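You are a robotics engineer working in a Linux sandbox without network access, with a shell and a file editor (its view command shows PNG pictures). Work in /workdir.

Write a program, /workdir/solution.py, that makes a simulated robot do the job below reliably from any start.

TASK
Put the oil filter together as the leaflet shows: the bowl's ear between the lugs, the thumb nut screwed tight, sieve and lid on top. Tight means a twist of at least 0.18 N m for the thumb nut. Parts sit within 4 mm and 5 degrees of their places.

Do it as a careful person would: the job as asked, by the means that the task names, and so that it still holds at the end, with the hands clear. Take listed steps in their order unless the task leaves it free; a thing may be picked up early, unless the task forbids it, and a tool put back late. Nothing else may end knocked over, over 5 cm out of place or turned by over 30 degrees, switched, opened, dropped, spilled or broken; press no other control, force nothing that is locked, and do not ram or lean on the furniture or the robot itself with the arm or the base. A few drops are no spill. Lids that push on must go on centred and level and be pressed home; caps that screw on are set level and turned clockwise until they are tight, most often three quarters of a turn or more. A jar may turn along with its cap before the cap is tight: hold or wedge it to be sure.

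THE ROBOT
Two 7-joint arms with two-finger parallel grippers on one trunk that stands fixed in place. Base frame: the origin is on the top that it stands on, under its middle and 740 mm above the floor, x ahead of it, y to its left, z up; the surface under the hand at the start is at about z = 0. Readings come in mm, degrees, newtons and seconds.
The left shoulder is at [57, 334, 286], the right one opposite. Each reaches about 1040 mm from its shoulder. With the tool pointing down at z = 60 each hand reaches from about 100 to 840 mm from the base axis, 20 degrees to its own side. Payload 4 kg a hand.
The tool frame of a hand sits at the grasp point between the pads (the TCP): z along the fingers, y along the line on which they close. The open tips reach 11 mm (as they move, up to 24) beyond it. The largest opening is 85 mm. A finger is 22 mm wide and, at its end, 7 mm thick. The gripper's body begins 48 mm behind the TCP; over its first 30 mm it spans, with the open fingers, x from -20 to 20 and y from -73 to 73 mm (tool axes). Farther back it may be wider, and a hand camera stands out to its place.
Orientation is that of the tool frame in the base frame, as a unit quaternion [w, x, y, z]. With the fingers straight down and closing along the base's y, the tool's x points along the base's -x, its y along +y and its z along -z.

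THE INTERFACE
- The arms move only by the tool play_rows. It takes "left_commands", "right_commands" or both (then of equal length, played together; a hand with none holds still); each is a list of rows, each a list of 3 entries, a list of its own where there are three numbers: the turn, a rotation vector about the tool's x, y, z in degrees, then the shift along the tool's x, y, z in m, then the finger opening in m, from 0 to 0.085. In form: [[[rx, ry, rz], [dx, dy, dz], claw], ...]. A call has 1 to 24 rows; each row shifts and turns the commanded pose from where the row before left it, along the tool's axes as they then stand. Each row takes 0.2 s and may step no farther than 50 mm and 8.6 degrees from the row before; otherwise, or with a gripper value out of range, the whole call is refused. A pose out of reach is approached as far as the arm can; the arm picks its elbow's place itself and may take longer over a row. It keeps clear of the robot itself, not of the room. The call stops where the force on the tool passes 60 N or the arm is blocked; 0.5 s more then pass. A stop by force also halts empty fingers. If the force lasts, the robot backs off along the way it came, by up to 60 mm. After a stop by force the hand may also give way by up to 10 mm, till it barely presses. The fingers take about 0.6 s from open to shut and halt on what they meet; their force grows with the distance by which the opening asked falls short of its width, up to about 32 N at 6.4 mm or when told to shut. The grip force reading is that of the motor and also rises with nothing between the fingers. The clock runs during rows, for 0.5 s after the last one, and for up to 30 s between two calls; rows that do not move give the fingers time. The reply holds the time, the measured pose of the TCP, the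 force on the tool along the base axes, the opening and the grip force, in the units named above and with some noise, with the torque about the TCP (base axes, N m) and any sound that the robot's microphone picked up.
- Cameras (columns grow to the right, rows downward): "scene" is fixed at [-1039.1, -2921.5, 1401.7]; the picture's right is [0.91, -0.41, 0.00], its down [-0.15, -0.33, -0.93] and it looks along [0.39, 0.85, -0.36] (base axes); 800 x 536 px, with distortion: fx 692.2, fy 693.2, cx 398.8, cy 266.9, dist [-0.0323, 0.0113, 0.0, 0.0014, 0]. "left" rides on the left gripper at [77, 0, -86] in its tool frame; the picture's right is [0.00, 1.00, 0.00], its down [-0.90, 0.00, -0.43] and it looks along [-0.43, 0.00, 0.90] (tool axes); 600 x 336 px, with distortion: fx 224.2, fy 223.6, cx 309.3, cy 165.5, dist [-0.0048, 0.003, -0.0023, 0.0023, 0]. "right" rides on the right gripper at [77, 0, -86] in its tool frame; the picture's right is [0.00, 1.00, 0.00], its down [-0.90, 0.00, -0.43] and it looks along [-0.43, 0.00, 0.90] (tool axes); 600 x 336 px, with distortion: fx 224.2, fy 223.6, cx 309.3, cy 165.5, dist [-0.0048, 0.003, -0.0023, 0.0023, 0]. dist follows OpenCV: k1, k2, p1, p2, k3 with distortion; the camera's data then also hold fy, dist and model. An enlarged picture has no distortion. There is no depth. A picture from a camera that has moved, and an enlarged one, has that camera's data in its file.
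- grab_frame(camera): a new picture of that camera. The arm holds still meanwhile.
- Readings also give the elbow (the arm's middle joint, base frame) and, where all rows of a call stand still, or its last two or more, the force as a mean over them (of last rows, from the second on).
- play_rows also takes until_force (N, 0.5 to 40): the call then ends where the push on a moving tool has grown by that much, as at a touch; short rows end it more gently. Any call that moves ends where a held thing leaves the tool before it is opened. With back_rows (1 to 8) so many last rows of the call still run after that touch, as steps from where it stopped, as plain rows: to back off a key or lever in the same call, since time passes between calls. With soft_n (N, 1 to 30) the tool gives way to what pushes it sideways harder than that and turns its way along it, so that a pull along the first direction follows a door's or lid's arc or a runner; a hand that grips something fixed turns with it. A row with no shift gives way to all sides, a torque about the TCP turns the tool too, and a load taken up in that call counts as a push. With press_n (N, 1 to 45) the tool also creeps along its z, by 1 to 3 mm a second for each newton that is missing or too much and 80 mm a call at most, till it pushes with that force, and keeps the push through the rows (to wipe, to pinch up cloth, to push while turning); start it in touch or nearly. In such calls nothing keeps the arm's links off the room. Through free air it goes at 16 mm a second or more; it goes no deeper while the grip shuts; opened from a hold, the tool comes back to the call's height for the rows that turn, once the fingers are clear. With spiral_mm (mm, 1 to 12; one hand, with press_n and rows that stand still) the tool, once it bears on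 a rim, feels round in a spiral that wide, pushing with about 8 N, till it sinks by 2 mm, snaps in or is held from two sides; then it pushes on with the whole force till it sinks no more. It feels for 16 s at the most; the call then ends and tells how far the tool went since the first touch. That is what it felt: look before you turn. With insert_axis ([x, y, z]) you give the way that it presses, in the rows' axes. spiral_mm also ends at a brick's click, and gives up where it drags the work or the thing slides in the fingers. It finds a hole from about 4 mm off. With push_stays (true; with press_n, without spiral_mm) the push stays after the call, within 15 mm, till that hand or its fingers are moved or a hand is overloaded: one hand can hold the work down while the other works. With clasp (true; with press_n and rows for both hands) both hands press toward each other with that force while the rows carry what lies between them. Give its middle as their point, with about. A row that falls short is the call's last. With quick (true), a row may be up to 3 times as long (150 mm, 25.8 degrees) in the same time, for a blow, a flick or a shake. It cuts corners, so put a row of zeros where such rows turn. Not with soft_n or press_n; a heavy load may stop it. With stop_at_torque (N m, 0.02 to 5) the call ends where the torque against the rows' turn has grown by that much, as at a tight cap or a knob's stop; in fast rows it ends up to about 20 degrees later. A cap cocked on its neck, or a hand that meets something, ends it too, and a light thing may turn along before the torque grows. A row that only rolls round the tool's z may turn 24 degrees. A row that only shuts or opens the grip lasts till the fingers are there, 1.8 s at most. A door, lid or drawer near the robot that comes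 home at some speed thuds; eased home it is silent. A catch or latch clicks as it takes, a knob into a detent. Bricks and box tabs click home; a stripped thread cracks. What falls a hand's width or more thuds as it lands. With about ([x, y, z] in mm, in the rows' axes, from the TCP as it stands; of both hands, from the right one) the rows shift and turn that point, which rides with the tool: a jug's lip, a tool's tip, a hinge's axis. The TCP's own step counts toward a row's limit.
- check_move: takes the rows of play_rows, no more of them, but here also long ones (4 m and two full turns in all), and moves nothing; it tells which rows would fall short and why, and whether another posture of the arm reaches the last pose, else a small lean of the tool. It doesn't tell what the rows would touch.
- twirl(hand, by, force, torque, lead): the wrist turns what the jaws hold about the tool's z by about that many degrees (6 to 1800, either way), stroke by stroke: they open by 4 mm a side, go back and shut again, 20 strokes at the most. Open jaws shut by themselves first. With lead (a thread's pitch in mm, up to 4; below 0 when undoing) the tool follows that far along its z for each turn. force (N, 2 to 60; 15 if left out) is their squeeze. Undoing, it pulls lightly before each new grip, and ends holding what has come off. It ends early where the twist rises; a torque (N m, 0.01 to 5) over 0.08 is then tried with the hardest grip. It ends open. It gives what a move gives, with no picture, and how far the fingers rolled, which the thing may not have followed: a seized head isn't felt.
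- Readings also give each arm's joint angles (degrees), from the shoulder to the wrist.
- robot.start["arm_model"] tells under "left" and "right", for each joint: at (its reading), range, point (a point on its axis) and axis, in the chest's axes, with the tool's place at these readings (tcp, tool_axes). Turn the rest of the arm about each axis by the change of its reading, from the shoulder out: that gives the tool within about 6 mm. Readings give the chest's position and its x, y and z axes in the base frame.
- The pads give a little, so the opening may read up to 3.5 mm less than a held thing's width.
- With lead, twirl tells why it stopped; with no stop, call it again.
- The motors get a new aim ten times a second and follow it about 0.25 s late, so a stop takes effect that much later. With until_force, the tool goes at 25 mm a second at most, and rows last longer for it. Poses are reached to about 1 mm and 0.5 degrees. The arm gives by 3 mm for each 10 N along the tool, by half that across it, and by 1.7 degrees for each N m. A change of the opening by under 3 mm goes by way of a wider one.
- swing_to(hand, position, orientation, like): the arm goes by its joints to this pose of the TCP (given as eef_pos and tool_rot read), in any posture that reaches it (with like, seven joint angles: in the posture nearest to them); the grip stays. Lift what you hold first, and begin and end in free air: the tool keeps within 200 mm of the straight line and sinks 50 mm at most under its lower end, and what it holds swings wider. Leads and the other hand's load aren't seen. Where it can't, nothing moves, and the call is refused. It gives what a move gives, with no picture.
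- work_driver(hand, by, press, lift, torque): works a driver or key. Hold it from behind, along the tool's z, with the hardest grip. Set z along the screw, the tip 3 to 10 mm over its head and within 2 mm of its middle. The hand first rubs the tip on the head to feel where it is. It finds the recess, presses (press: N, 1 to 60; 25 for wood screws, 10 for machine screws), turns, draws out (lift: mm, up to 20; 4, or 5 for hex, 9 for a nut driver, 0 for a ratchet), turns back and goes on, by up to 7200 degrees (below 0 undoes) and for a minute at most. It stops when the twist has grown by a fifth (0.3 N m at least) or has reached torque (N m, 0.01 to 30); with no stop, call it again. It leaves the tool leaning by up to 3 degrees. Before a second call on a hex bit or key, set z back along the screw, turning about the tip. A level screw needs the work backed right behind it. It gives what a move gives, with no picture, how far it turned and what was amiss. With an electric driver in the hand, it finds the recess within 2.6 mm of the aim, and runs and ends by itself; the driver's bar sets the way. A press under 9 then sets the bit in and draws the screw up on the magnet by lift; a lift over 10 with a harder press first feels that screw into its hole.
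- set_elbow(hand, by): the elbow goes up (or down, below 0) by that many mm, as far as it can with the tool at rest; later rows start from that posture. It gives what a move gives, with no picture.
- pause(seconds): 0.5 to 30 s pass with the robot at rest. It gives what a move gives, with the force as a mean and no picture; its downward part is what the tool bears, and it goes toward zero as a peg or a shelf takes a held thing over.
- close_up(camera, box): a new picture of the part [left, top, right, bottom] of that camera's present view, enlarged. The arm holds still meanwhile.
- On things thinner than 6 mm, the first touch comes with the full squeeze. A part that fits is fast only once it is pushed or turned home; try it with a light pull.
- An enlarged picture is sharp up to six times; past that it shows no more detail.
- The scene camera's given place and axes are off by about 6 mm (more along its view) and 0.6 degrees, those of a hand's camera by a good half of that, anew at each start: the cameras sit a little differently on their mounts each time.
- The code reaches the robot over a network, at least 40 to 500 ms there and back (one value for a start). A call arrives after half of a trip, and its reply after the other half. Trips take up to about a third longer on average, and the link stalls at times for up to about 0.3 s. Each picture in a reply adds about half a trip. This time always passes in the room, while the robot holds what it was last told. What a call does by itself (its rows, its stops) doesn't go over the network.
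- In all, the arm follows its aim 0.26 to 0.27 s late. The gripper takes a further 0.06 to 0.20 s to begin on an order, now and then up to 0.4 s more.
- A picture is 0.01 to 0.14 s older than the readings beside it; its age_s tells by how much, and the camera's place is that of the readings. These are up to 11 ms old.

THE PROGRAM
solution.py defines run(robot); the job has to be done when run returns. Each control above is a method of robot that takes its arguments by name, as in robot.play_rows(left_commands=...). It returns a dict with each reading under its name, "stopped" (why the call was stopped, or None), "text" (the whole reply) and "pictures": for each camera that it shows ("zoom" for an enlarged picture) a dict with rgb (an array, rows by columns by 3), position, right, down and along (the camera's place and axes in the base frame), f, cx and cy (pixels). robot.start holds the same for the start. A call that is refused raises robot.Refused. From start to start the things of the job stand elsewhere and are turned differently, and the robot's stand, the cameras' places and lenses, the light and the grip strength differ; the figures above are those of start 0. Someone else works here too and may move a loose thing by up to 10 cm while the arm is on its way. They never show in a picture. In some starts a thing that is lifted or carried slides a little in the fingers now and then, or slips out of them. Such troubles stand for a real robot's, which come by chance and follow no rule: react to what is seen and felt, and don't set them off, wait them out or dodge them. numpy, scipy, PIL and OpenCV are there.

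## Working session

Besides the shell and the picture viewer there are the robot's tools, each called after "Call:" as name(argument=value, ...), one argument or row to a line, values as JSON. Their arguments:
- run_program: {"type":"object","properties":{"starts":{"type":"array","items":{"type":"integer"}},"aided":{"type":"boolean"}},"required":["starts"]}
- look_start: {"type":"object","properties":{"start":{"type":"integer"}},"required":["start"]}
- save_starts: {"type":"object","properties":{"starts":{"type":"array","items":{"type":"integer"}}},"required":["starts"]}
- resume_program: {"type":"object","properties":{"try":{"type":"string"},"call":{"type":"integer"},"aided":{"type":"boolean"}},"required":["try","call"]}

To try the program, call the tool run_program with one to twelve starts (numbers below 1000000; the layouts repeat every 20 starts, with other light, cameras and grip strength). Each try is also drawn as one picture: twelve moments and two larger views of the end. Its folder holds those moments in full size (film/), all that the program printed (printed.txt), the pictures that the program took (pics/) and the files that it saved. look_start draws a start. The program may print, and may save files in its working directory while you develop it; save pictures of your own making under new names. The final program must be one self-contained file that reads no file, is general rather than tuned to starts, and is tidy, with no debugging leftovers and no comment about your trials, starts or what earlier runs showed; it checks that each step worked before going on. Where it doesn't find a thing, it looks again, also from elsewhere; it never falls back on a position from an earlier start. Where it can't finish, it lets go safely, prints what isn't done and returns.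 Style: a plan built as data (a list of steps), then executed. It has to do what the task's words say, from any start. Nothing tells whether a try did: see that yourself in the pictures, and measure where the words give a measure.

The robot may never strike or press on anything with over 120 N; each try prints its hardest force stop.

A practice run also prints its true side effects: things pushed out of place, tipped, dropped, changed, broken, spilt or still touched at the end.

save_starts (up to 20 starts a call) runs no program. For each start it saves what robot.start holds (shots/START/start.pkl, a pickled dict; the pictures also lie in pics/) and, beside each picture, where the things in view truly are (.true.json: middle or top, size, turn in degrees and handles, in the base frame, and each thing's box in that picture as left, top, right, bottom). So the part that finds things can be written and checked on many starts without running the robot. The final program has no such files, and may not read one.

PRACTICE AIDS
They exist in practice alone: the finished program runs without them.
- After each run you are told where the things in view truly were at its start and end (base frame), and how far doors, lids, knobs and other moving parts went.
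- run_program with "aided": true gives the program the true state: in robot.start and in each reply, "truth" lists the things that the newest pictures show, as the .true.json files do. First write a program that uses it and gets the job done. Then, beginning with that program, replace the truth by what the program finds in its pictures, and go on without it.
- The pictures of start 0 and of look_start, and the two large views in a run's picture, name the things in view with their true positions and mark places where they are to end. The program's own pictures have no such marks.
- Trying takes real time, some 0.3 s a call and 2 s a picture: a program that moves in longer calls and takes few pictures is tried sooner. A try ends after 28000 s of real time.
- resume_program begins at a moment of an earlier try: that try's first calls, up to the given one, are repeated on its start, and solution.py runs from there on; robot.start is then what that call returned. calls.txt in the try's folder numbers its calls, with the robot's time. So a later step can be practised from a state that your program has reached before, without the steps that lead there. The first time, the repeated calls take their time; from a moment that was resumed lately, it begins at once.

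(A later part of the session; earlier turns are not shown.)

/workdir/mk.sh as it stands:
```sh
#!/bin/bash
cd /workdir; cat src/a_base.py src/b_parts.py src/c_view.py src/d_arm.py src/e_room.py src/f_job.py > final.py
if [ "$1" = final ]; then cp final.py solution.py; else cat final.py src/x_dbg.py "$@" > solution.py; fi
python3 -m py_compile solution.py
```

```bash
cd /workdir && sed -n 1,290p src/f_job.py
```

```text
# ----------------------------------------------------------------------- job

@dataclass(frozen=True)
class Joint:
    """How a part goes onto its base."""
    part: Part
    base: Part
    seat: float          # its height over the base's underside, once in place
    entry: float         # its height over the seat when it first meets its guide
    press: float = 0.0   # the force with which it is pressed home


# Where to look from: hand, place on the table, distance and lean.
STATIONS = (("right", (430, -130), 450, 25), ("right", (190, -130), 480, 0),
            ("left", (430, 380), 450, 25), ("left", (190, 380), 480, 0),
            ("right", (330, 100), 420, 25), ("right", (560, -250), 400, 25), ("right", (300, -330), 400, 10),
            ("left", (160, 100), 420, 10), ("left", (520, 560), 420, 25), ("left", (320, 600), 420, 15))
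# Views of the lid from which a camera's mount is found: roll, lean, distance, and angles aside and up.
MOUNT_VIEWS = ((-120, 0, 280, 0, 15), (-45, 0, 310, -30, 20), (0, -15, 310, 0, 15), (0, 20, 270, 0, 0),
               (45, 0, 310, 30, 20), (120, 0, 280, 0, 15))
GOOD_SUPPORT = 0.55
APPROACH_SLACK, RELEASE_SLACK = 12.0, 8.0  # by how much the fingers open beyond a part's width
THREADED = 12.0                            # how far a part is to be on its guide before it is let go
TWIST_AIM, TWIST_LEAST = 0.30, 0.24        # N m as read; tight is 0.18, the rest allows for the noise


def upright(part, hold):
    """A hold with the part's own turn left out, unless that turn matters."""
    if part.marker is not None:
        return hold
    return Pose(hold.at, align(-UP, hold.axis) @ hanging(0))


class Job:
    def __init__(self, robot):
        readings = dict(robot.start)
        self.room = Room()
        self.arms = {side: Arm(robot, side, readings, self.room) for side in SHOULDERS}
        self.arm = self.arms["right"]  # the one at work; the other one rests
        self.failed_grasps = []

    # ------------------------------------------------------------- moving

    def travel(self, goal, arm=None):
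        """Go to a pose, over whatever lies on the way."""
        arm = arm or self.arm
        arm.lift_elbow()
        outline = arm.outline()
        poses = round_posts(arm.course(goal), outline)
        heights = np.array([pose.at[2] + self.room.headway(pose.place(outline), arm.load) for pose in poses])
        heights = np.minimum(np.maximum.accumulate(heights), np.maximum.accumulate(heights[::-1])[::-1])
        heights = np.max([heights, np.r_[heights[1:], 0], np.r_[0, heights[:-1]]], axis=0)
        arm.move(*[pose.raised(height - pose.at[2]) for pose, height in zip(poses, heights)], goal)

    def rest(self, arm):
        if np.linalg.norm(arm.pose.at - arm.rest.at) > 30:
            self.travel(arm.rest, arm)

    def use(self, arm):
        for other in self.arms.values():
            if other is not arm:
                self.rest(other)
        self.arm = arm

    def cost(self, arm, pose, outline, skip=(), ample=15.0):
        strain = arm.strain(pose)
        return strain + self.room.crowding(pose.place(outline), skip, ample) if strain < np.inf else strain

    def vantage(self, arm, point, distance, roll=None, lean=15, aside=0, up=10):
        """The best pose from which to see a point, near the roll and lean asked for, and its cost."""
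        roll = arm.roll(arm.pose) if roll is None else roll
        outline, best = hand_points(85), (None, np.inf)
        options = [(abs(turned - roll) / 90 + abs(leant - lean) / 20 + farther / 40, turned, leant, farther)
                   for turned in range(-150, 151, 15) for leant in {lean, -15, 0, 15, 25} for farther in (0, 60)]
        for cost, turned, leant, farther in sorted(options):
            if cost < best[1]:
                pose = facing(point, distance + farther, arm.outward(point) + turned, leant, aside, up)
                cost += self.cost(arm, pose, outline, ample=50)
                best = (pose, cost) if cost < best[1] else best
        return best

    def face(self, point, distance, **wishes):
        """Bring a camera to see the point: the working arm's, unless the other one does it far better."""
        plans = [(*self.vantage(arm, point, distance, **wishes), arm) for arm in self.arms.values()]
        pose, _, arm = min(plans, key=lambda plan: plan[1] + 3 * (plan[2] is not self.arm))
        if pose is None:
            raise Hitch("no camera can be brought to look there")
        self.use(arm)
        arm.grip(85)
        self.travel(pose)

    # ------------------------------------------------------------- seeing

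    def view_of(self, part, pose, margin=25.0):
        return self.arm.look(pose.place([0, 0, part.height]), part.radius + margin + 25 * (part.marker is not None))

    def locate(self, view, part, guess, doubt, expected=True):
        """The pose of a standing part, if the picture shows it near the guess; else None.

        Its paint has to agree too, unless the part is expected there and its edges are beyond doubt.
        """
        tilt = 2.0 if part in self.room.pile else 4.0 if part.radius > 40 else 9.0
        fit = fit_part(view, part, guess, [doubt, doubt, min(doubt, 6), tilt, tilt])
        if fit.support < GOOD_SUPPORT or fit.seen < 0.35:
            return None
        if not (expected and fit.support > 0.8 or painted_as(view, part, fit.pose.at[None], fit.pose.axes[None])[0]):
            return None
        if fit.pose.tilt < 2.5:
            fit = fit_part(view, part, fit.pose.levelled(part.height), [0.5, 0.5, 1, 0, 0])
        if part.marker is not None:
            turned = fit_spin(view, part, fit.pose)
            if turned.support > 0.4 and turned.seen > 0.5:
                return turned.pose
        return fit.pose

    def spot(self, parts):
        """Look for the parts from where the hand is; returns those that are still missing."""
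        view, missing = self.arm.look(), []
        self.room.leaflet = self.room.leaflet or fit_leaflet(view)
        aloft = {part: pose.at[2] for part, pose in self.room.places.items() if part in parts and pose.at[2] > 25}
        self.room.mask(view, skip=[*parts, *(self.room.pile if aloft else ())])
        for part in parts:
            heights = {aloft[part]} if part in self.room.pile[1:] else {aloft.get(part, 4.0), 4.0}
            guesses = [guess for height in heights for guess in likely_places(view, part, height)]
            for guess, score in sorted(guesses, key=lambda guess: -guess[1]):
                pose = score > 0.25 and self.locate(self.view_of(part, guess), part, guess, 6, expected=False)
                if pose:
                    self.room.put(part, pose)
                    view.hide_part(part, pose)
                    break
            else:
                missing.append(part)
        return missing

    def search(self, parts):
        """Find the parts: near their last places first, then all over the table."""
        for part in [part for part in parts if part in self.room.places]:
            for roll in (-60, 60):
                if part in parts:
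                    self.face(self.room.places[part].at, 380, roll=roll)
                    parts = self.spot(parts)
        for side, place, distance, lean in STATIONS:
            if not parts and self.room.leaflet:
                break
            self.use(self.arms[side])
            self.arm.grip(85)
            self.travel(facing(np.r_[place, 0.0], distance, 0, lean))
            parts = self.spot(parts)
        if parts or not self.room.leaflet:
            raise Hitch("can't find the " + ", ".join([part.name for part in parts] or ["leaflet"]))

    def study(self, part, distance=210, **wishes):
        """Look at a part from close by and note its pose; returns the picture."""
        for _ in range(3):
            guess = self.room.places[part]
            self.face(guess.place([0, 0, part.height]), distance + part.radius, **wishes)
            view = self.view_of(part, guess, margin=35)
            pose = self.locate(view, part, guess, 6)
            if pose:
                self.room.put(part, pose)
                return view
            self.search([part])
        raise Hitch(f"can't make out the {part.name}")

    def calibrate(self, side):
        """Find how a hand's camera sits on its mount, from several views of the lid."""
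        arm, sightings = self.arms[side], []
        self.use(arm)
        guess = self.room.places[LID]
        for roll, lean, distance, aside, up in MOUNT_VIEWS:
            pose = self.vantage(arm, guess.raised(10).at, distance, roll, lean, aside, up)[0]
            if pose:
                self.travel(pose)
                view = arm.look(guess.raised(10).at, 80)
                fit = fit_part(view, LID, guess, [8, 8, 8, 2, 2])
                if fit.support > 0.7 and fit.seen > 0.6:
                    sightings.append((view, fit.pose))
        mount, miss = fit_mount(sightings, LID.edges[0]) if len(sightings) >= 5 else (None, np.inf)
        if miss > 1.2:
            self.search([LID])
            raise Hitch("the views of the lid don't agree")
        arm.mount = mount
        self.room.put(LID, self.locate(sightings[-1][0], LID, guess, 6) or guess)

    # ------------------------------------------------------------ picking

    def seat(self, joint, height=0.0):
        """The pose of a part at this height over its seat."""
        return self.room.places[joint.base].raised(joint.seat + height)

    def best_spin(self, arm, joint, hold, roll=None):
        """The part's turn on its base that suits the hand best, and its cost."""
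        part = joint.part
        outline, best = hand_points(part.grip_width + RELEASE_SLACK), (0, np.inf)
        for spin in [0] if part.marker is not None else range(0, 360, 15):
            low, high = (self.seat(joint, height).spun(spin) @ hold.inverse()
                         for height in (max(joint.entry - THREADED, 0), joint.entry + 70))
            cost = 0 if roll is None else abs(arm.roll(low) - roll) / 150
            if cost < best[1]:
                cost += self.cost(arm, low, outline, [part], ample=6) + self.cost(arm, high, outline, [part], ample=40)
                best = (spin, cost) if cost < best[1] else best
        return best

    def grasps(self, part):
        """All the ways of taking a part as it lies, each with a cost for what is unhandy in it."""
        pose = self.room.places[part]
        for heading in range(0, 360, 15):
            for lean in (0, 10, -10, 20, -20, 30):
                axes = align(UP, pose.axis) @ hanging(heading, lean)
                for side in (-1, 1) if part.grip_radius else (0,):
                    tips = (pose.place([0, 0, part.grip_z + 9 * abs(np.sin(np.radians(lean)))])
                            + side * part.grip_radius * axes[:, 1])
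                    grasp = Pose(tips - tip_reach(part.grip_width) * axes[:, 2], axes)
                    cost = abs(lean) / 6 + 30 * abs(axes[2, 1])  # closing uphill would topple a part that leans
                    if part.marker is not None:
                        ear = grasp.local(pose.place([85, 0, 0]))
                        cost += np.hypot(ear[0] - 65, ear[1]) / 50
                    yield grasp, cost + 2 * sum(failed is part and angle_between(axes[:, 0], other.axes[:, 0]) < 40
                                                for failed, other in self.failed_grasps)

    def plan_grasp(self, joint, view=None):
        """The arm and the grasp that are best for taking the part and for setting it in place."""
        part, pose = joint.part, self.room.places[joint.part]
        outline, placing = hand_points(part.grip_width + APPROACH_SLACK), {}
        ground = pose.at[2] - part.radius * np.sin(np.radians(pose.tilt))
        best = (None, None, np.inf)
        for arm in sorted(self.arms.values(), key=lambda arm: gap(arm.shoulder, pose.at)):
            for grasp, cost in sorted(self.grasps(part), key=lambda option: option[1]):
                cost += (0.3 + 1.5 * bool(view)) * (arm is not self.arm) + gap(arm.shoulder, pose.at) / 500
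                if cost >= best[2] or grasp.place(outline)[:, 2].min() < ground:
                    continue
                cost += abs(arm.roll(grasp)) / 300 + self.cost(arm, grasp, outline, [part])
                if cost < best[2]:
                    cost += arm.strain(grasp.raised(90))
                    cost += 40 * clutter(view, part, grasp) if view and part.grip_z < 8 else 0
                if cost < best[2]:
                    hold = upright(part, grasp.inverse() @ pose)
                    key = (arm, *np.round(hold.at), *np.round(hold.axes[0], 2))
                    if key not in placing:
                        placing[key] = self.best_spin(arm, joint, hold)[1]
                    best = min(best, (arm, grasp, cost + placing[key]), key=lambda plan: plan[2])
        if best[0] is None:
            raise Hitch(f"no hand can get at the {part.name}")
        return best[:2]

    def check_hold(self):
        """Find how the part sits in the fingers."""
        arm, part = self.arm, self.arm.load
        view = self.view_of(part, arm.pose @ arm.hold, margin=12)
        guess = view.tool @ arm.hold
        frame = align(-view.tool.axis, guess.axis) @ view.tool.axes
        for doubt in (1, 3):
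            fit = fit_part(view, part, guess, [2 * doubt, 0.7 * doubt, 2 * doubt, 1.5, 3 * doubt], frame)
            if fit.support > GOOD_SUPPORT:
                break
        if fit.support < 0.4:
            raise Hitch(f"the {part.name} doesn't sit right in the fingers")
        pose = fit.pose
        if part.marker is not None:
            turned = fit_spin(view, part, pose, within=12)
            pose = turned.pose if turned.support > 0.45 and turned.seen > 0.4 else pose
        arm.hold = upright(part, view.tool.inverse() @ pose)

    def hover(self, joint):
        """Bring a hand over the part and look once more; returns the grasp."""
        part = joint.part
        self.use(min(self.arms.values(), key=lambda arm: gap(arm.shoulder, self.room.places[part].at)
                     + 100 * (arm is not self.arm)))
        view = self.study(part)
        view.hide_part(part, self.room.places[part])
        for _ in range(3):
            arm, grasp = self.plan_grasp(joint, view)
            before = self.room.places[part]
            self.use(arm)
            arm.grip(85)
            self.travel(grasp.raised(part.height - part.grip_z + 45))
            pose = self.locate(self.view_of(part, before), part, before, 2)
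            if pose is None or gap(pose.at, before.at) > 6:
                raise Hitch(f"the {part.name} is no longer where it was")
            self.room.put(part, pose)
            if angle_between(pose.axis, before.axis) < 6:
                break
        return Pose(pose.at, align(before.axis, pose.axis)) @ grasp.shifted(-before.at)

    def pick(self, joint):
        grasp = self.hover(joint)
        arm, part, pose = self.arm, joint.part, self.room.places[joint.part]
        self.failed_grasps.append((part, grasp))
        arm.grip(part.grip_width + APPROACH_SLACK)
        arm.move(grasp.raised(part.height - part.grip_z + 10))
```

```bash
cd /workdir && sed -n 290,560p src/f_job.py; cat src/x_dbg.py; cat lg.sh
```

```text
        arm.move(grasp.raised(part.height - part.grip_z + 10))
        if arm.feel(grasp):
            if arm.pose.at[2] - grasp.at[2] > 4:
                raise Hitch(f"the fingers met something beside the {part.name}")
            arm.move(arm.pose.raised(2.5 + tip_reach(part.grip_width) - tip_reach(arm.opening)))
        arm.grip(0)
        if not -min(4, part.grip_width / 2) < arm.width - part.grip_width < 4:
            raise Hitch(f"the fingers missed the {part.name}")
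        self.failed_grasps.pop()
        arm.load, arm.hold = part, upright(part, arm.pose.inverse() @ pose)
        arm.move(arm.pose.raised(20), step=10)
        self.check_hold()

    # ------------------------------------------------------------ placing

    def over_seat(self, joint, spin, height):
        """The tool pose that holds the part at this height over its seat."""
        return self.seat(joint, height).spun(spin) @ self.arm.hold.inverse()

    def lookout(self, joint, spin):
        """A pose from which the camera sees the base past the held part."""
        arm, part, base = self.arm, joint.part, joint.base
        over = self.over_seat(joint, spin, base.height + (34 if base is POT else 22) - joint.seat)
        middle, outline, options = self.seat(joint).at, arm.outline(), []
        for side in [0] if part.radius < 40 else [np.sign(arm.hold.at[1])] if part.grip_radius else [-1, 1]:
            for turned in range(-120, 121, 20):
                for higher in (0, 50):
                    aside = over.shifted(side * 135 * level(bearing(over.axes[:, 1])) - middle)
                    pose = Pose(middle + higher * UP).spun(turned) @ aside
                    options.append((abs(turned) / 40 + higher / 100 + self.cost(arm, pose, outline, [part], 20), pose))
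        cost, pose = min(options, key=lambda option: option[0])
        if cost == np.inf:
            raise Hitch(f"there is no room to look past the {part.name}")
        return pose

    def sight_base(self, joint, spin):
        """Carry the part to its base, and find the base anew."""
        arm, base = self.arm, joint.base
        for _ in range(4):
            guess = self.room.places[base]
            self.travel(self.lookout(joint, spin))
            self.check_hold()
            view = self.view_of(base, guess, margin=15)
            view.hide_part(joint.part, view.tool @ arm.hold)
            pose = self.locate(view, base, guess, 4)
            if pose:
                self.room.put(base, pose)
                return
            view = arm.look()
            view.hide_part(joint.part, view.tool @ arm.hold)
            places = [place for place, score in likely_places(view, base, guess.at[2])
                      if score > 0.12 and gap(place.at, guess.at) < 150]
            if places:
                self.room.put(base, Pose(places[0].at, guess.axes))
        raise Hitch(f"can't see the {base.name} past the {joint.part.name}")

    def line_up(self, joint, spin):
        """Hold the part just over its guide."""
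        arm, height = self.arm, joint.entry + 5
        if joint.part.radius > 40:
            self.travel(self.over_seat(joint, spin, joint.entry + 20))
        for _ in range(3):
            arm.move(self.over_seat(joint, spin, max(height, (arm.pose @ arm.hold).at[2] - self.seat(joint).at[2])))
            if arm.feel(self.over_seat(joint, spin, height), step=5):
                raise Hitch(f"the {joint.part.name} met something on its way down")
            if joint.part.radius < 40:
                view = self.view_of(joint.base, self.room.places[joint.base], margin=8)
                view.hide_part(joint.part, view.tool @ arm.hold)
                pose = self.locate(view, joint.base, self.room.places[joint.base], 1.5)
                if pose is None:
                    raise Hitch(f"the {joint.base.name} is no longer where it was")
                self.room.put(joint.base, pose)
            self.check_hold()
            goal = self.over_seat(joint, spin, height)
            if gap(arm.pose.at, goal.at) < 1.5:
                break
        arm.move(goal)

    def insert(self, joint, spin):
        """Lower the part onto its guide, as far as the fingers can go; returns whether it went on."""
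        arm, part = self.arm, joint.part
        lowest = -4.0
        if joint.entry > 20:
            hand = self.room.places[BOWL].local(
                self.over_seat(joint, spin, 0).place(hand_points(part.grip_width + RELEASE_SLACK)))
            too_wide = hand[np.hypot(hand[:, 0], hand[:, 1]) > HOLLOW[BOWL][0] - 3]
            lowest = np.clip(BOWL.height + 2 - too_wide[:, 2].min(), lowest, joint.entry - THREADED)

        def is_on():
            return (arm.pose @ arm.hold).at[2] - self.seat(joint).at[2] < max(lowest, 0) + 2.5

        arm.feel(self.over_seat(joint, spin, lowest), step=1.5)
        if part is NUT or part is not BOWL and not is_on():
            arm.play([STILL] * 3, press_n=8, spiral_mm=3.5)
            sunk = self.over_seat(joint, spin, lowest).at[2] - arm.pose.at[2]
            if sunk > 1:
                arm.move(arm.pose.raised(sunk))
        return is_on()

    def place(self, joint):
        arm, part = self.arm, joint.part
        spin, cost = self.best_spin(arm, joint, arm.hold, 130 if part is NUT else arm.roll(arm.pose))
        if cost == np.inf:
            raise Hitch(f"the {part.name} can't be set in place as it is held")
        for _ in range(3):
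            self.sight_base(joint, spin)
            self.line_up(joint, spin)
            if self.insert(joint, spin):
                break
            arm.move(self.over_seat(joint, spin, joint.entry + 10), step=10)
        else:
            raise Hitch(f"the {part.name} won't go on")
        if joint.press:
            arm.play([STILL] * 5, press_n=joint.press)
        if part is NUT:
            self.stroke((arm.pose @ arm.hold).at)
        arm.release(part.grip_width + RELEASE_SLACK)
        self.room.places[part] = self.seat(joint)
        arm.move(arm.pose.raised(45), step=15)

    def sits(self, joint):
        """Whether the part is seen in its place. If it isn't, the room notes where it may be."""
        part = joint.part
        if part.radius > 40:
            self.study(part)
            pose = self.room.places[part]
            return abs(pose.at[2] - self.seat(joint).at[2]) < 3 and pose.tilt < 2.5
        for roll in (None, -70, 70):
            view = self.study(BOWL, distance=170, roll=roll, lean=0, up=10)
            seat = self.seat(joint)
            fit = fit_part(view, part, seat, [0.8, 0.8, 1.5, 0.5, 0.5])
            if (fit.support > 0.5 and gap(fit.pose.at, seat.at) < 2.5
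                    and (part is not NUT or painted_as(view, part, seat.at[None], seat.axes[None])[0])):
                self.room.places[part] = seat
                return True
        return False

    def assemble(self, joint):
        part = joint.part
        if not (gap(self.room.places[part].at, self.seat(joint).at) < 70 and self.sits(joint)):
            self.pick(joint)
            self.place(joint)
            if not self.sits(joint):
                raise Hitch(f"the {part.name} isn't in its place")
        self.room.add_to_pile(part)

    # ----------------------------------------------------------- screwing

    def stroke(self, axis):
        """Turn the held nut clockwise till the wrist nears its stop; returns why it stopped sooner, or None."""
        arm, start = self.arm, self.arm.pose
        goals = [Pose(axis).spun(-turned) @ start.shifted(-axis) for turned in np.arange(8, arm.roll(start) + 136, 8)]
        return arm.follow(goals, press_n=8, stop_at_torque=0.12)

    def snug(self):
        """Turn the seated nut on in small steps; returns the greatest twist that the wrist felt."""
        arm, twist = self.arm, 0.0
        for _ in range(int(min(arm.roll(arm.pose) + 150, 80) // 4)):
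            arm.play([([0, 0, 2], np.zeros(3))] * 2 + [STILL] * 2, press_n=8)
            twist = max(twist, arm.reading("wrist_torque")[2])
            if twist > TWIST_AIM:
                break
        return twist

    def tighten(self):
        self.study(BOWL)
        top = self.room.places[BOWL].place([0, 0, 77.5])
        self.use(min(self.arms.values(),
                     key=lambda arm: arm.strain(Pose(top, hanging(arm.outward(top)))) + 0.5 * (arm is not self.arm)))
        arm = self.arm
        arm.grip(NUT.grip_width + APPROACH_SLACK)
        self.travel(Pose(top + 40 * UP, hanging(arm.outward(top) + 135)))
        bowl = self.locate(self.view_of(BOWL, self.room.places[BOWL], margin=0), BOWL, self.room.places[BOWL], 2)
        if bowl is None:
            raise Hitch("the bowl is no longer where it was")
        self.room.put(BOWL, bowl)
        grasp = Pose([*bowl.at[:2], top[2]], arm.pose.axes)
        if arm.feel(grasp, step=4):
            raise Hitch("the fingers met something on their way to the nut")
        twists = [0.0]
        for _ in range(14):
            arm.grip(0)
            if abs(arm.width - NUT.grip_width) > 3:
                raise Hitch("the fingers missed the nut")
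            if self.stroke(arm.pose.at):
                twists.append(self.snug())
            arm.release(NUT.grip_width + APPROACH_SLACK)
            if max(twists) > (TWIST_AIM if len(twists) < 3 else TWIST_LEAST):
                break
            back = 135 - arm.roll(arm.pose)
            arm.play([([0, 0, -back / (back // 24 + 1)], np.zeros(3))] * int(back // 24 + 1))
            arm.move(grasp)
        else:
            raise Hitch("the nut doesn't come tight")
        arm.move(arm.pose.raised(45), step=15)
        print(f"The nut was tightened to {max(twists):.2f} N m.")

    # ------------------------------------------------------------ the end

    def set_down(self):
        """Put the held part back on the table, or down where it is if the way is blocked."""
        arm, part = self.arm, self.arm.load
        held = arm.pose @ arm.hold
        with suppress(Hitch):
            self.travel(Pose(self.room.homes[part].at + 15 * UP, held.levelled(0).axes) @ arm.hold.inverse())
        if arm.load:
            arm.feel(arm.pose.raised(-(arm.pose @ arm.hold).at[2] - 3), step=4)
            self.room.places[part] = arm.pose @ arm.hold

    def let_go(self):
        """Empty the hand and lift it out of the way."""
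        arm = self.arm
        if arm.load:
            self.set_down()
        if arm.opening == 0:
            arm.release(min(arm.width + RELEASE_SLACK, 85))
        arm.move(arm.pose.raised(self.room.headway(arm.pose.place(arm.outline()), None)), step=15)

    def clear_hands(self):
        for arm in self.arms.values():
            self.rest(arm)


# ---------------------------------------------------------------------- plan

PLAN = (
    ("find the lid", Job.search, [LID]),
    ("calibrate the left camera", Job.calibrate, "left"),
    ("calibrate the right camera", Job.calibrate, "right"),
    ("find the other parts", Job.search, PARTS[1:]),
    ("look at the pot", Job.study, POT),
    ("set the bowl in the pot, its ear between the lugs", Job.assemble, Joint(BOWL, POT, seat=44, entry=12)),
    ("put the felt disc on the stud", Job.assemble, Joint(FELT, BOWL, seat=4, entry=56)),
    ("put the cartridge on the stud", Job.assemble, Joint(CARTRIDGE, BOWL, seat=12, entry=48)),
    ("put the pressure plate on the stud", Job.assemble, Joint(PLATE, BOWL, seat=34, entry=26)),
    ("start the thumb nut on the stud", Job.assemble, Joint(NUT, BOWL, seat=54, entry=6)),
    ("screw the thumb nut tight", Job.tighten),
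    ("set the sieve on the bowl", Job.assemble, Joint(SIEVE, BOWL, seat=70.5, entry=11.5)),
    ("put the lid on", Job.assemble, Joint(LID, SIEVE, seat=18, entry=8, press=12)),
    ("take the hands clear", Job.clear_hands),
)
TRIES = 8


def attempt(job, name, action, *arguments):
    """Carry out one step of the plan, afresh after each hitch; returns whether it worked."""
    for count in range(TRIES):
        try:
            if count:
                job.let_go()
            action(job, *arguments)
            return True
        except Hitch as hitch:
            print(f"{name}: {hitch}")
    return False


def run(robot):
    job = Job(robot)
    for index, step in enumerate(PLAN):
        if not attempt(job, *step):
            with suppress(Hitch):
                job.let_go()
                job.clear_hands()
            print("Not done: " + "; ".join(name for name, *_ in PLAN[index:]))
            return
    print("The oil filter is put together.")


import pickle, time, traceback
np.set_printoptions(suppress=True,precision=2,linewidth=200)
_LOG=open('log.txt','w'); _N=[0]; _T={}; _t=[0]
def log(*a): print(*a,file=_LOG,flush=True)
_print=print
def print(*a,**k):
    if a and a[0]=='twist': log('>>>',*a)
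    elif not k: log('>>>',*a); _print(f'[{_t[0]:.0f}]',*[str(x)[:150] for x in a])
    else: _print(*a,**k)
def true_pose(t):
    p={p.name:p for p in PARTS}[t['name']]; c=np.array(t['centre'],float); y=t['yaw']
    c=c-(12.2*level(y) if p is POT else 13.5*level(y) if p is BOWL else 0)-UP*(56 if p is POT else p.height/2)
    return Pose(c,turn([0,0,y]))
def show(f): return f'{f.pose.at.round(2)} tilt {f.pose.tilt:.1f} spin {f.pose.spin:.2f} sup {f.support:.2f} seen {f.seen:.2f}'
_call=Arm.call
def call(self,name,**k):
    try: r=_call(self,name,**k)
    except Hitch as h: log('REFUSED',h); raise
    _N[0]+=1; _t[0]=r.get('t',_t[0])
    if r.get('pictures'):
        _T.clear(); _T.update({t['name']:t for t in r.get('truth') or []})
        for key,p in r['pictures'].items():
            p=dict(p); p['width']=self.width; p['mount']=self.mount.copy(); p['truth']=r.get('truth'); p['side']=self.side; p['hold']=None if not self.load else (self.load.name,self.hold.at,self.hold.axes)
            pickle.dump(p,open(f'p{_N[0]:03d}.pkl','wb'))
        log(f'  #{_N[0]} {self.side[0]} {name}')
        return r
    o={a:b for a,b in k.items() if 'commands' not in a}; n=sum(len(b) for a,b in k.items() if 'commands' in a)
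    log(f'  #{_N[0]} {self.side[0]} {name[:4]} {n} {o or ""} t={r["t"]}',self.pose.at.round(1),f'roll {self.roll(self.pose):.0f} lean {180-self.pose.tilt:.1f} w',self.width,'F',self.reading('wrist_force'),'T',self.reading('wrist_torque'),'' if not r['stopped'] else 'STOP '+r['stopped'][:130],r.get('heard') or '')
    if 'spiral_mm' in k or 'sound' in r['text'] or 'hear' in r['text']: log('        text',[l for l in r['text'].split('\n') if not l.startswith(('left_','right_','t:','chest','truth'))][:4])
    return r
Arm.call=call
_fp=fit_part
def fit_part(view,part,guess,spread,frame=np.eye(3)):
    f=_fp(view,part,guess,spread,frame); t=_T.get(part.name); e=''
    if t: e=f'err {(f.pose.place([0,0,part.height/2])-true_pose(t).raised(part.height/2).at).round(1)} ttilt {t["tilt"]} tyaw {t["yaw"]}'
    log('      fit',part.name,show(f),e); pickle.dump((_N[0],part.name,guess.at,guess.axes,spread,frame,f.pose.at,f.pose.axes,f.support,f.seen,view.free),_FITS); _FITS.flush(); return f
_FITS=open('fits.pkl','wb')
_fs=fit_spin
def fit_spin(view,part,pose,**k):
    f=_fs(view,part,pose,**k); log('      spin',part.name,f'{f.pose.spin:.2f} sup {f.support:.2f} seen {f.seen:.2f}'); return f
_fm=fit_mount
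def fit_mount(*a):
    r=_fm(*a); log('      mount',r); return r
def _wrap(name):
    f=getattr(Job,name)
    def g(self,*a,**k):
        t=time.time(); log(f'{name}',*[getattr(getattr(x,'part',x),'name','') for x in a]); r=f(self,*a,**k)
        if name in('insert','sits','stroke','snug'): log('   ->',name,r)
        if name=='plan_grasp': log('   ->',r[0].side,r[1].at,'roll',round(r[0].roll(r[1])),'lean',round(180-r[1].tilt),f'{time.time()-t:.1f}s')
        return r
    setattr(Job,name,g)
for _n in 'search study hover plan_grasp pick place sight_base line_up insert sits stroke snug let_go'.split(): _wrap(_n)

_follow=Arm.follow
def follow(self,goals,step=35.0,**o):
    r=_follow(self,goals,step,**o); m=self.pose.at-goals[-1].at
    if not r: log('        miss',m.round(1),turn_vector(self.pose.axes@goals[-1].axes.T).round(1))
    return r
Arm.follow=follow
#!/bin/bash
# lg.sh RUN 'from-pattern' N [occurrence]
f=$(ls -d /workdir/runs/$1*| head -1)/log.txt
n=$(grep -n -- "$2" $f | sed -n "${4:-1}p" | cut -d: -f1)
tail -n +$n $f | head -n $3 | sed -e "s/{'until_force': 5.0}/UF/; s/stopped in row/row/; s/ ttilt/ tt/; s/charcoal //; s/strainer //; s/pressure //; s/  */ /g" | cut -c1-150
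```

```bash
cd /workdir && ./mk.sh && df -h /workdir | tail -1 && du -sh runs
```

```text
/dev/vda        252G  2.9G   79G   4% /
1.5G	runs
```

Call:
run_program(
  starts=[52,53,54,55,56,57,67,71],
  aided=true,
)

```text
start 52: the program ran to its end; ended at 835 s after 308 calls; force stops 0; side effects: none; picture: runs/020_start52/film.png
truly, at the start (base frame, mm): oil pot middle [312.0, 162.0, 56.0], turned -15.0 degrees; strainer bowl middle [296.0, 433.0, 49.0], turned 32.0 degrees; felt disc middle [360.0, -264.0, 11.0], turned -170.0 degrees; charcoal cartridge middle [109.0, -63.0, 11.0], turned -153.0 degrees; pressure plate middle [506.0, -310.0, 7.0], turned -147.0 degrees; crumb sieve middle [450.0, 426.0, 21.0], turned -90.0 degrees; oil pot lid middle [331.0, -75.0, 27.0], turned 36.0 degrees; thumb nut middle [515.0, -196.0, 17.0], turned -14.0 degrees; oil filter leaflet middle [630.0, 134.0, 133.0], turned -90.0 degrees; beige prep board middle [365.0, -131.0, 7.0], turned -90.0 degrees; grey prep board middle [362.0, 426.0, 4.0], turned -90.0 degrees
truly, at the end (base frame, mm): oil pot middle [312.0, 164.0, 56.0], turned -15.0 degrees; strainer bowl middle [315.0, 164.0, 85.0], turned -17.0 degrees; crumb sieve middle [303.0, 168.0, 127.0], turned -137.0 degrees; oil pot lid middle [302.0, 167.0, 152.0], turned 64.0 degrees; thumb nut middle [302.0, 168.0, 100.0], turned 110.0 degrees; grey prep board middle [362.0, 426.0, 4.0], turned -90.0 degrees
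[693] The nut was tightened to 0.32 N m.
[835] The oil filter is put together.

start 53: the program ran to its end; ended at 730 s after 335 calls; force stops 0; side effects: none; picture: runs/020_start53/film.png
truly, at the start (base frame, mm): oil pot middle [365.0, 184.0, 56.0], turned -90.0 degrees; strainer bowl middle [247.0, 439.0, 49.0], turned -163.0 degrees; felt disc middle [416.0, -275.0, 4.0], turned -163.0 degrees; charcoal cartridge middle [462.0, -103.0, 19.0], turned 178.0 degrees; pressure plate middle [499.0, -252.0, 7.0], turned 177.0 degrees; crumb sieve middle [436.0, 452.0, 21.0], turned -96.0 degrees; oil pot lid middle [345.0, -26.0, 27.0], turned -90.0 degrees; thumb nut middle [497.0, -161.0, 17.0], turned -90.0 degrees; oil filter leaflet middle [630.0, 184.0, 133.0], turned -90.0 degrees; beige prep board middle [365.0, -81.0, 7.0], turned -90.0 degrees
truly, at the end (base frame, mm): oil pot middle [377.0, 179.0, 56.0], turned -105.0 degrees; strainer bowl middle [377.0, 176.0, 85.0], turned -107.0 degrees; charcoal cartridge middle [381.0, 189.0, 67.0], turned -164.0 degrees; pressure plate middle [381.0, 190.0, 84.0], turned -160.0 degrees; crumb sieve middle [381.0, 190.0, 127.0], turned -134.0 degrees; oil pot lid middle [382.0, 189.0, 152.0], turned -58.0 degrees; thumb nut middle [381.0, 189.0, 100.0], turned 5.0 degrees; grey prep board middle [348.0, 461.0, 4.0], turned -96.0 degrees
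[627] The nut was tightened to 0.31 N m.
[730] The oil filter is put together.

start 54: the program ran to its end; ended at 793 s after 325 calls; force stops 0; side effects: none; picture: runs/020_start54/film.png
truly, at the start (base frame, mm): oil pot middle [316.0, 182.0, 56.0], turned -150.0 degrees; strainer bowl middle [285.0, 457.0, 49.0], turned 36.0 degrees; felt disc middle [312.0, -168.0, 12.0], turned 120.0 degrees; charcoal cartridge middle [123.0, -36.0, 11.0], turned 163.0 degrees; pressure plate middle [535.0, -187.0, 12.0], turned 165.0 degrees; crumb sieve middle [440.0, 462.0, 21.0], turned -86.0 degrees; oil pot lid middle [345.0, -26.0, 27.0], turned -90.0 degrees; thumb nut middle [480.0, -94.0, 17.0], turned 111.0 degrees; oil filter leaflet middle [635.0, 243.0, 133.0], turned -90.0 degrees; beige prep board middle [365.0, -81.0, 7.0], turned -90.0 degrees
truly, at the end (base frame, mm): oil pot middle [317.0, 183.0, 56.0], turned -151.0 degrees; strainer bowl middle [316.0, 183.0, 85.0], turned -152.0 degrees; charcoal cartridge middle [329.0, 190.0, 67.0], turned 150.0 degrees; crumb sieve middle [328.0, 189.0, 127.0], turned -130.0 degrees; oil pot lid middle [327.0, 189.0, 152.0], turned -60.0 degrees; grey prep board middle [352.0, 455.0, 4.0], turned -86.0 degrees
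[248] put the felt disc on the stud: the felt disc is no longer where it was
[674] The nut was tightened to 0.32 N m.
[793] The oil filter is put together.

start 55: the program ran to its end; ended at 721 s after 332 calls; force stops 0; side effects: none; picture: runs/020_start55/film.png
truly, at the start (base frame, mm): oil pot middle [339.0, 228.0, 56.0], turned 23.0 degrees; strainer bowl middle [290.0, 515.0, 49.0], turned 30.0 degrees; charcoal cartridge middle [213.0, 41.0, 19.0], turned 19.0 degrees; pressure plate middle [367.0, -241.0, 7.0], turned 85.0 degrees; crumb sieve middle [444.0, 502.0, 21.0], turned -92.0 degrees; oil pot lid middle [345.0, 24.0, 27.0], turned -90.0 degrees; thumb nut middle [497.0, -111.0, 17.0], turned -90.0 degrees; oil filter leaflet middle [630.0, 234.0, 133.0], turned -90.0 degrees; beige prep board middle [365.0, -31.0, 7.0], turned -90.0 degrees; grey prep board middle [356.0, 505.0, 4.0], turned -92.0 degrees
truly, at the end (base frame, mm): oil pot middle [338.0, 232.0, 56.0], turned 16.0 degrees; strainer bowl middle [340.0, 233.0, 85.0], turned 14.0 degrees; charcoal cartridge middle [328.0, 231.0, 67.0], turned 51.0 degrees; crumb sieve middle [327.0, 229.0, 127.0], turned -136.0 degrees; oil pot lid middle [327.0, 229.0, 152.0], turned -59.0 degrees; grey prep board middle [356.0, 505.0, 4.0], turned -92.0 degrees
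[163] set the bowl in the pot, its ear between the lugs: the fingers missed the strainer bowl
[620] The nut was tightened to 0.40 N m.
[721] The oil filter is put together.

start 56: the program ran to its end; ended at 717 s after 321 calls; force stops 0; side effects: none; picture: runs/020_start56/film.png
truly, at the start (base frame, mm): oil pot middle [373.0, 241.0, 56.0], turned -175.0 degrees; strainer bowl middle [275.0, 517.0, 49.0], turned 22.0 degrees; felt disc middle [377.0, -176.0, 9.0], turned -106.0 degrees; charcoal cartridge middle [168.0, 216.0, 11.0], turned -2.0 degrees; pressure plate middle [113.0, 2.0, 7.0], turned -165.0 degrees; crumb sieve middle [426.0, 483.0, 21.0], turned -100.0 degrees; oil pot lid middle [345.0, 24.0, 27.0], turned -90.0 degrees; thumb nut middle [497.0, -111.0, 17.0], turned -90.0 degrees; oil filter leaflet middle [630.0, 234.0, 133.0], turned -90.0 degrees; beige prep board middle [365.0, -31.0, 7.0], turned -90.0 degrees; grey prep board middle [340.0, 498.0, 4.0], turned -100.0 degrees
truly, at the end (base frame, mm): oil pot middle [374.0, 242.0, 56.0], turned -175.0 degrees; strainer bowl middle [372.0, 241.0, 85.0], turned -177.0 degrees; felt disc middle [385.0, 243.0, 52.0], turned -72.0 degrees; charcoal cartridge middle [385.0, 242.0, 67.0], turned -23.0 degrees; pressure plate middle [385.0, 242.0, 84.0], turned 177.0 degrees; crumb sieve middle [384.0, 241.0, 127.0], turned -140.0 degrees; oil pot lid middle [384.0, 243.0, 152.0], turned -55.0 degrees; thumb nut middle [385.0, 242.0, 100.0], turned 51.0 degrees; grey prep board middle [340.0, 498.0, 4.0], turned -100.0 degrees
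[617] The nut was tightened to 0.41 N m.
[717] The oil filter is put together.

start 57: the program ran to its end; ended at 714 s after 317 calls; force stops 0; side effects: none; picture: runs/020_start57/film.png
truly, at the start (base frame, mm): oil pot middle [364.0, 254.0, 56.0], turned -160.0 degrees; strainer bowl middle [274.0, 500.0, 49.0], turned 36.0 degrees; felt disc middle [214.0, -207.0, 4.0], turned 107.0 degrees; charcoal cartridge middle [459.0, 83.0, 19.0], turned 43.0 degrees; pressure plate middle [597.0, -96.0, 7.0], turned -157.0 degrees; crumb sieve middle [429.0, 505.0, 21.0], turned -86.0 degrees; oil pot lid middle [333.0, 11.0, 27.0], turned -91.0 degrees; thumb nut middle [479.0, -47.0, 17.0], turned -144.0 degrees; oil filter leaflet middle [630.0, 234.0, 133.0], turned -90.0 degrees; beige prep board middle [352.0, -44.0, 7.0], turned -91.0 degrees; grey prep board middle [341.0, 498.0, 4.0], turned -86.0 degrees
truly, at the end (base frame, mm): oil pot middle [365.0, 263.0, 56.0], turned -169.0 degrees; strainer bowl middle [363.0, 264.0, 85.0], turned -169.0 degrees; felt disc middle [378.0, 267.0, 52.0], turned 160.0 degrees; charcoal cartridge middle [376.0, 266.0, 67.0], turned 51.0 degrees; pressure plate middle [377.0, 266.0, 84.0], turned -147.0 degrees; crumb sieve middle [378.0, 266.0, 127.0], turned -131.0 degrees; oil pot lid middle [377.0, 266.0, 152.0], turned -48.0 degrees; thumb nut middle [376.0, 266.0, 100.0], turned 38.0 degrees; grey prep board middle [341.0, 498.0, 4.0], turned -86.0 degrees
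[610] The nut was tightened to 0.33 N m.
[714] The oil filter is put together.

start 67: the program ran to its end; ended at 733 s after 339 calls; force stops 0; side effects: none; picture: runs/020_start67/film.png
truly, at the start (base frame, mm): oil pot middle [370.0, 136.0, 56.0], turned -163.0 degrees; strainer bowl middle [238.0, 357.0, 49.0], turned -156.0 degrees; felt disc middle [224.0, -171.0, 12.0], turned 113.0 degrees; charcoal cartridge middle [627.0, -235.0, 11.0], turned 97.0 degrees; pressure plate middle [397.0, -176.0, 15.0], turned -178.0 degrees; crumb sieve middle [428.0, 370.0, 21.0], turned -96.0 degrees; oil pot lid middle [345.0, -76.0, 27.0], turned -90.0 degrees; thumb nut middle [504.0, -226.0, 17.0], turned 31.0 degrees; beige prep board middle [365.0, -131.0, 7.0], turned -90.0 degrees; oil filter leaflet middle [630.0, 134.0, 133.0], turned -90.0 degrees; grey prep board middle [341.0, 380.0, 4.0], turned -96.0 degrees
truly, at the end (base frame, mm): oil pot middle [372.0, 136.0, 56.0], turned -164.0 degrees; strainer bowl middle [370.0, 136.0, 85.0], turned -163.0 degrees; charcoal cartridge middle [383.0, 141.0, 67.0], turned 148.0 degrees; pressure plate middle [382.0, 140.0, 84.0], turned -148.0 degrees; crumb sieve middle [382.0, 139.0, 127.0], turned -139.0 degrees; oil pot lid middle [383.0, 139.0, 152.0], turned -75.0 degrees; thumb nut middle [383.0, 140.0, 100.0], turned 132.0 degrees
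[362] start the thumb nut on the stud: the fingers missed the thumb nut
[596] The nut was tightened to 0.31 N m.
[623] set the sieve on the bowl: the fingers missed the crumb sieve
[733] The oil filter is put together.

start 71: the program ran to its end; ended at 793 s after 312 calls; force stops 0; side effects: none; picture: runs/020_start71/film.png
truly, at the start (base frame, mm): oil pot middle [172.0, 156.0, 56.0], turned 178.0 degrees; strainer bowl middle [262.0, 360.0, 49.0], turned 94.0 degrees; felt disc middle [198.0, -228.0, 10.0], turned 162.0 degrees; charcoal cartridge middle [329.0, 90.0, 11.0], turned 0.0 degrees; pressure plate middle [231.0, -117.0, 15.0], turned 170.0 degrees; crumb sieve middle [435.0, 372.0, 21.0], turned -86.0 degrees; oil pot lid middle [345.0, -76.0, 27.0], turned -90.0 degrees; thumb nut middle [497.0, -211.0, 17.0], turned -90.0 degrees; oil filter leaflet middle [630.0, 134.0, 133.0], turned -90.0 degrees; beige prep board middle [365.0, -131.0, 7.0], turned -90.0 degrees; grey prep board middle [348.0, 366.0, 4.0], turned -86.0 degrees
truly, at the end (base frame, mm): oil pot middle [170.0, 161.0, 56.0], turned -180.0 degrees; strainer bowl middle [167.0, 160.0, 85.0], turned 179.0 degrees; felt disc middle [181.0, 158.0, 52.0], turned 147.0 degrees; charcoal cartridge middle [182.0, 159.0, 67.0], turned -15.0 degrees; pressure plate middle [181.0, 159.0, 84.0], turned -160.0 degrees; crumb sieve middle [179.0, 160.0, 127.0], turned -175.0 degrees; oil pot lid middle [179.0, 159.0, 152.0], turned -59.0 degrees
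[660] The nut was tightened to 0.34 N m.
[792] The oil filter is put together.
```

```bash
cd /workdir && ./lg.sh 020_start55 'pick strainer' 60 | grep -v "spin bowl\|close_up" | head -50; echo ......; ./lg.sh 020_start67 'pick thumb' 45 | grep -v "spin bowl\|close_up"
```

```text
pick bowl
hover bowl
study bowl
 #63 l play 15 t=146.7 [233.5 488. 262.2] roll -18 lean 15.3 w 85.1 F [-0.1 0.1 0.4] T [0. 0.02 0.02] 
 miss [-0.1 -0.9 1.1] [-0. -0.3 0.1]
 fit bowl [279.04 509.69 7.36] tilt 0.4 spin 30.86 sup 0.83 seen 1.00 err [ 0.5 1.3 -0.6] tt 0 tyaw 30.0
 fit bowl [278.68 509.43 7.43] tilt 0.0 spin 30.86 sup 0.82 seen 1.00 err [ 0.4 1.2 -0.6] tt 0 tyaw 30.0
plan_grasp bowl 
 -> left [337.11 493.77 95.63] roll 44 lean 0 0.3s
 #65 l set_ 0 {'hand': 'left', 'by': 300} t=151.4 [233.7 488. 262. ] roll -18 lean 15.1 w 85.1 F [ 0.4 0. -1. ] T [0.02 0. 0.01] 
 #66 l play 12 t=154.4 [337.2 495.7 156.9] roll 44 lean 0.4 w 85.1 F [-0.7 -0.3 -1. ] T [-0.02 -0.01 -0.02] 
 miss [ 0.1 1.9 -1.8] [0.2 0.3 0. ]
 fit bowl [277.91 509.57 6.58] tilt 0.6 spin 29.83 sup 0.84 seen 0.90 err [-0.4 0.9 -1.4] tt 0 tyaw 30.0
 fit bowl [277.76 508.76 6.33] tilt 0.0 spin 29.83 sup 0.80 seen 0.90 err [-0.6 0.5 -1.7] tt 0 tyaw 30.0
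 #68 l play 1 t=158.2 [337.2 495.7 157.4] roll 44 lean 0.3 w 14.7 F [-0.2 0.4 0.1] T [ 0.01 0.03 -0.02] 
 #69 l play 1 t=159.0 [336. 493. 122.2] roll 44 lean 0.2 w 14.7 F [ 0.4 -1. -0.7] T [ 0. -0.05 0.01] 
 miss [-0.2 -0.1 -0.3] [-0.2 0. -0.1]
 #70 l play 14 UF t=162.4 [336.3 492.3 94.2] roll 44 lean 0.3 w 14.7 F [-0.6 0.2 0. ] T [ 0.04 -0.03 -0.01] 
 miss [ 0.1 -0.8 -0.3] [-0.3 -0. -0.1]
 #71 l play 1 t=163.3 [336.1 492.2 94.3] roll 44 lean 0.5 w 0.0 F [-0.5 -0.4 -0.2] T [-0.01 -0.01 -0.01] 
>>> set the bowl in the pot, its ear between the lugs: the fingers missed the bowl
let_go
 #72 l play 1 t=164.3 [336.2 492.2 94.2] roll 44 lean 0.5 w 7.8 F [ 0.1 -0.1 0.3] T [-0.02 0. -0.01] 
 #73 l play 5 t=165.9 [336.3 492.6 154.8] roll 44 lean 0.5 w 7.8 F [ 0.4 -0.1 -0.4] T [ 0.03 -0.02 -0.01] 
 miss [0.1 0.4 0.5] [0. 0. 0.]
pick bowl
hover bowl
study bowl
 #74 l play 1 t=167.3 [336.2 492.5 155.2] roll 44 lean 0.2 w 85.2 F [-0.6 0.5 0.1] T [ 0.02 -0.03 0. ] 
 #75 l play 6 t=169.1 [273.2 458.9 261. ] roll 53 lean 15.3 w 85.2 F [ 0.3 -0.5 -0.4] T [ 0. 0.04 -0.02] 
 miss [ 0.3 -0.4 -0.3] [ 0.3 -0.1 0. ]
 fit bowl [296.46 507.56 10.26] tilt 5.2 spin 29.99 sup 0.14 seen 1.00 err [-36.2 16.6 2.1] tt 0 tyaw 31.0
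search 
 #77 l play 21 t=175.1 [232.2 525.7 282.4] roll -69 lean 15.1 w 85.2 F [-0.1 0.1 -0.1] T [-0.03 0. -0.03] 
 miss [ 0.1 -0.3 -0.9] [-0.3 -0. -0.1]
 #78 l grab_frame
 fit bowl [330.36 490.25 7.33] tilt 0.2 spin -0.00 sup 0.79 seen 0.99 err [ 0.8 1.1 -0.7] tt 0 tyaw 31.0
 fit bowl [330.18 490.16 7.39] tilt 0.0 spin -0.00 sup 0.79 seen 1.00 err [ 0.7 1.1 -0.6] tt 0 tyaw 31.0
 #80 l play 6 t=179.8 [295. 525.8 263. ] roll -84 lean 14.8 w 85.2 F [-0.2 -0.6 -0.2] T [-0.05 -0.03 -0.02] 
 miss [0.4 0.9 0.6] [-0. 0.2 0.1]
 fit bowl [330.04 490.27 7.26] tilt 0.3 spin 30.95 sup 0.80 seen 1.00 err [ 0.4 1.2 -0.7] tt 0 tyaw 31.0
 fit bowl [329.76 490.2 7.22] tilt 0.0 spin 30.95 sup 0.79 seen 1.00 err [ 0.3 1.2 -0.8] tt 0 tyaw 31.0
plan_grasp bowl 
 -> left [345.42 548.64 95.42] roll -52 lean 0 0.1s
 #82 l play 8 t=183.9 [345. 549.1 157.8] roll -53 lean 0.3 w 85.2 F [ 0.2 0.1 -1.1] T [ 0.03 0.01 -0.01] 
 miss [-0.5 0.5 -0.7] [ 0.1 0.2 -0.1]
 fit bowl [329.6 490.53 7.17] tilt 0.4 spin 30.95 sup 0.88 seen 0.91 err [-0.1 1.4 -0.8] tt 0 tyaw 31.0
 fit bowl [329.07 490.33 6.92] tilt 0.0 spin 30.95 sup 0.86 seen 0.91 err [-0.4 1.3 -1.1] tt 0 tyaw 31.0
 #84 l play 1 t=188.0 [345.1 548.7 158.4] roll -53 lean 0.3 w 14.3 F [ 1.3 0.9 -0.3] T [0.03 0. 0.01] 
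......
pick thumb nut
hover thumb nut
study thumb nut
 #163 r play 15 t=347.4 [ 468.3 -191.1 149.7] roll -66 lean 15.2 w 84.9 F [ 0. -0.3 -0.2] T [0. 0.01 0.02] 
 miss [-0.3 -1.8 -0. ] [-0.2 -0.1 -0.2]
 fit thumb nut [ 503.57 -224.17 9.31] tilt 5.6 spin 15.74 sup 0.83 seen 1.00 err [-0.5 1. 1.3] tt 0 tyaw 31.0
plan_grasp thumb nut 
 -> right [ 503.48 -226.85 36.67] roll 77 lean 6 0.2s
 #165 r play 24 t=354.0 [ 506.5 -226.1 96.5] roll 77 lean 5.7 w 84.9 F [-0.3 -0.1 -0.2] T [ 0. 0.02 -0.03] 
 miss [3. 0.7 0.8] [0.1 0.2 0.1]
 fit thumb nut [ 503.86 -225.1 9.07] tilt 0.6 spin 15.83 sup 0.92 seen 0.94 err [-0.2 0.8 1.1] tt 0 tyaw 31.0
 fit thumb nut [ 503.81 -225.31 8.93] tilt 0.0 spin 15.76 sup 0.93 seen 1.00 err [-0.2 0.7 0.9] tt 0 tyaw 31.0
 #167 r play 1 t=357.0 [ 507. -226.2 96.7] roll 77 lean 5.6 w 43.0 F [-0.8 0.9 -0.5] T [ 0. 0.01 -0.03] 
 #168 r play 2 t=358.0 [ 502.5 -224.6 60.7] roll 77 lean 0.3 w 43.0 F [-0.5 0.1 1.4] T [0.03 0.02 0.01] 
 miss [-1.4 0.7 0.3] [0.2 0.1 0. ]
 #169 r play 13 UF t=361.2 [ 503.6 -226.5 35.5] roll 77 lean 0.3 w 43.0 F [-0.2 0. -0.7] T [ 0.05 -0.01 0.01] 
 miss [-0.3 -1.2 -0.9] [-0.2 -0.1 0.1]
 #170 r play 1 t=362.4 [ 503.5 -226.5 35.4] roll 77 lean 0.3 w 0.2 F [0.3 0.5 0.4] T [0. 0. 0.03] 
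>>> start the thumb nut on the stud: the fingers missed the thumb nut
let_go
 #171 r play 1 t=363.6 [ 503.5 -226.5 35.4] roll 77 lean 0.3 w 8.1 F [1. 0.1 0.5] T [ 0.03 -0.02 0.01] 
 #172 r play 8 t=365.8 [ 502.8 -226.2 154.3] roll 77 lean 0.2 w 8.1 F [-0.2 -0.1 0.1] T [-0.01 -0.01 -0.02] 
 miss [-0.7 0.3 0.1] [ 0.1 -0.1 0. ]
pick thumb nut
hover thumb nut
study thumb nut
 #173 r play 1 t=367.2 [ 501.9 -226. 153. ] roll 77 lean 0.2 w 85.3 F [-0.9 0.1 -0.4] T [0.01 0. 0. ] 
 #174 r play 5 t=368.8 [ 502.2 -276.3 153.7] roll 81 lean 15.0 w 85.3 F [-0.2 0.6 0.1] T [ 0.04 -0.01 0.02] 
 miss [-0.1 -0.8 3.8] [-0. -0.2 -0.3]
 fit thumb nut [ 508.08 -242.23 16.35] tilt 2.6 spin 29.98 sup 0.19 seen 1.00 err [ 18.7 -81. 8.3] tt 0 tyaw 36.0
search 
 #176 r play 24 t=375.1 [ 470.9 -190. 285.9] roll -65 lean 15.1 w 85.3 F [-0.6 0.1 0.1] T [0.01 0. 0.03] 
 miss [ 0.5 -0.2 -0.1] [-0.2 0.1 0.2]
 #177 r grab_frame
 fit thumb nut [ 488.39 -160.52 10.5 ] tilt 2.2 spin -8.81 sup 0.84 seen 0.95 err [-0.4 0.2 2.5] tt 0 tyaw 36.0
 fit thumb nut [ 488.74 -160.98 10.41] tilt 0.0 spin -9.10 sup 0.85 seen 1.00 err [-0.3 0. 2.4] tt 0 tyaw 36.0
 #179 r play 8 t=379.5 [ 450.8 -128.7 152.9] roll -66 lean 14.8 w 85.3 F [-0.2 0.8 0.5] T [-0.01 0.04 -0.02] 
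 miss [1.3 1.1 1.5] [-0. 0.3 0.2]
 fit thumb nut [ 489.42 -159.29 9.12] tilt 4.6 spin -9.09 sup 0.84 seen 1.00 err [0.1 1.1 1.1] tt 0 tyaw 36.0
plan_grasp thumb nut 
```

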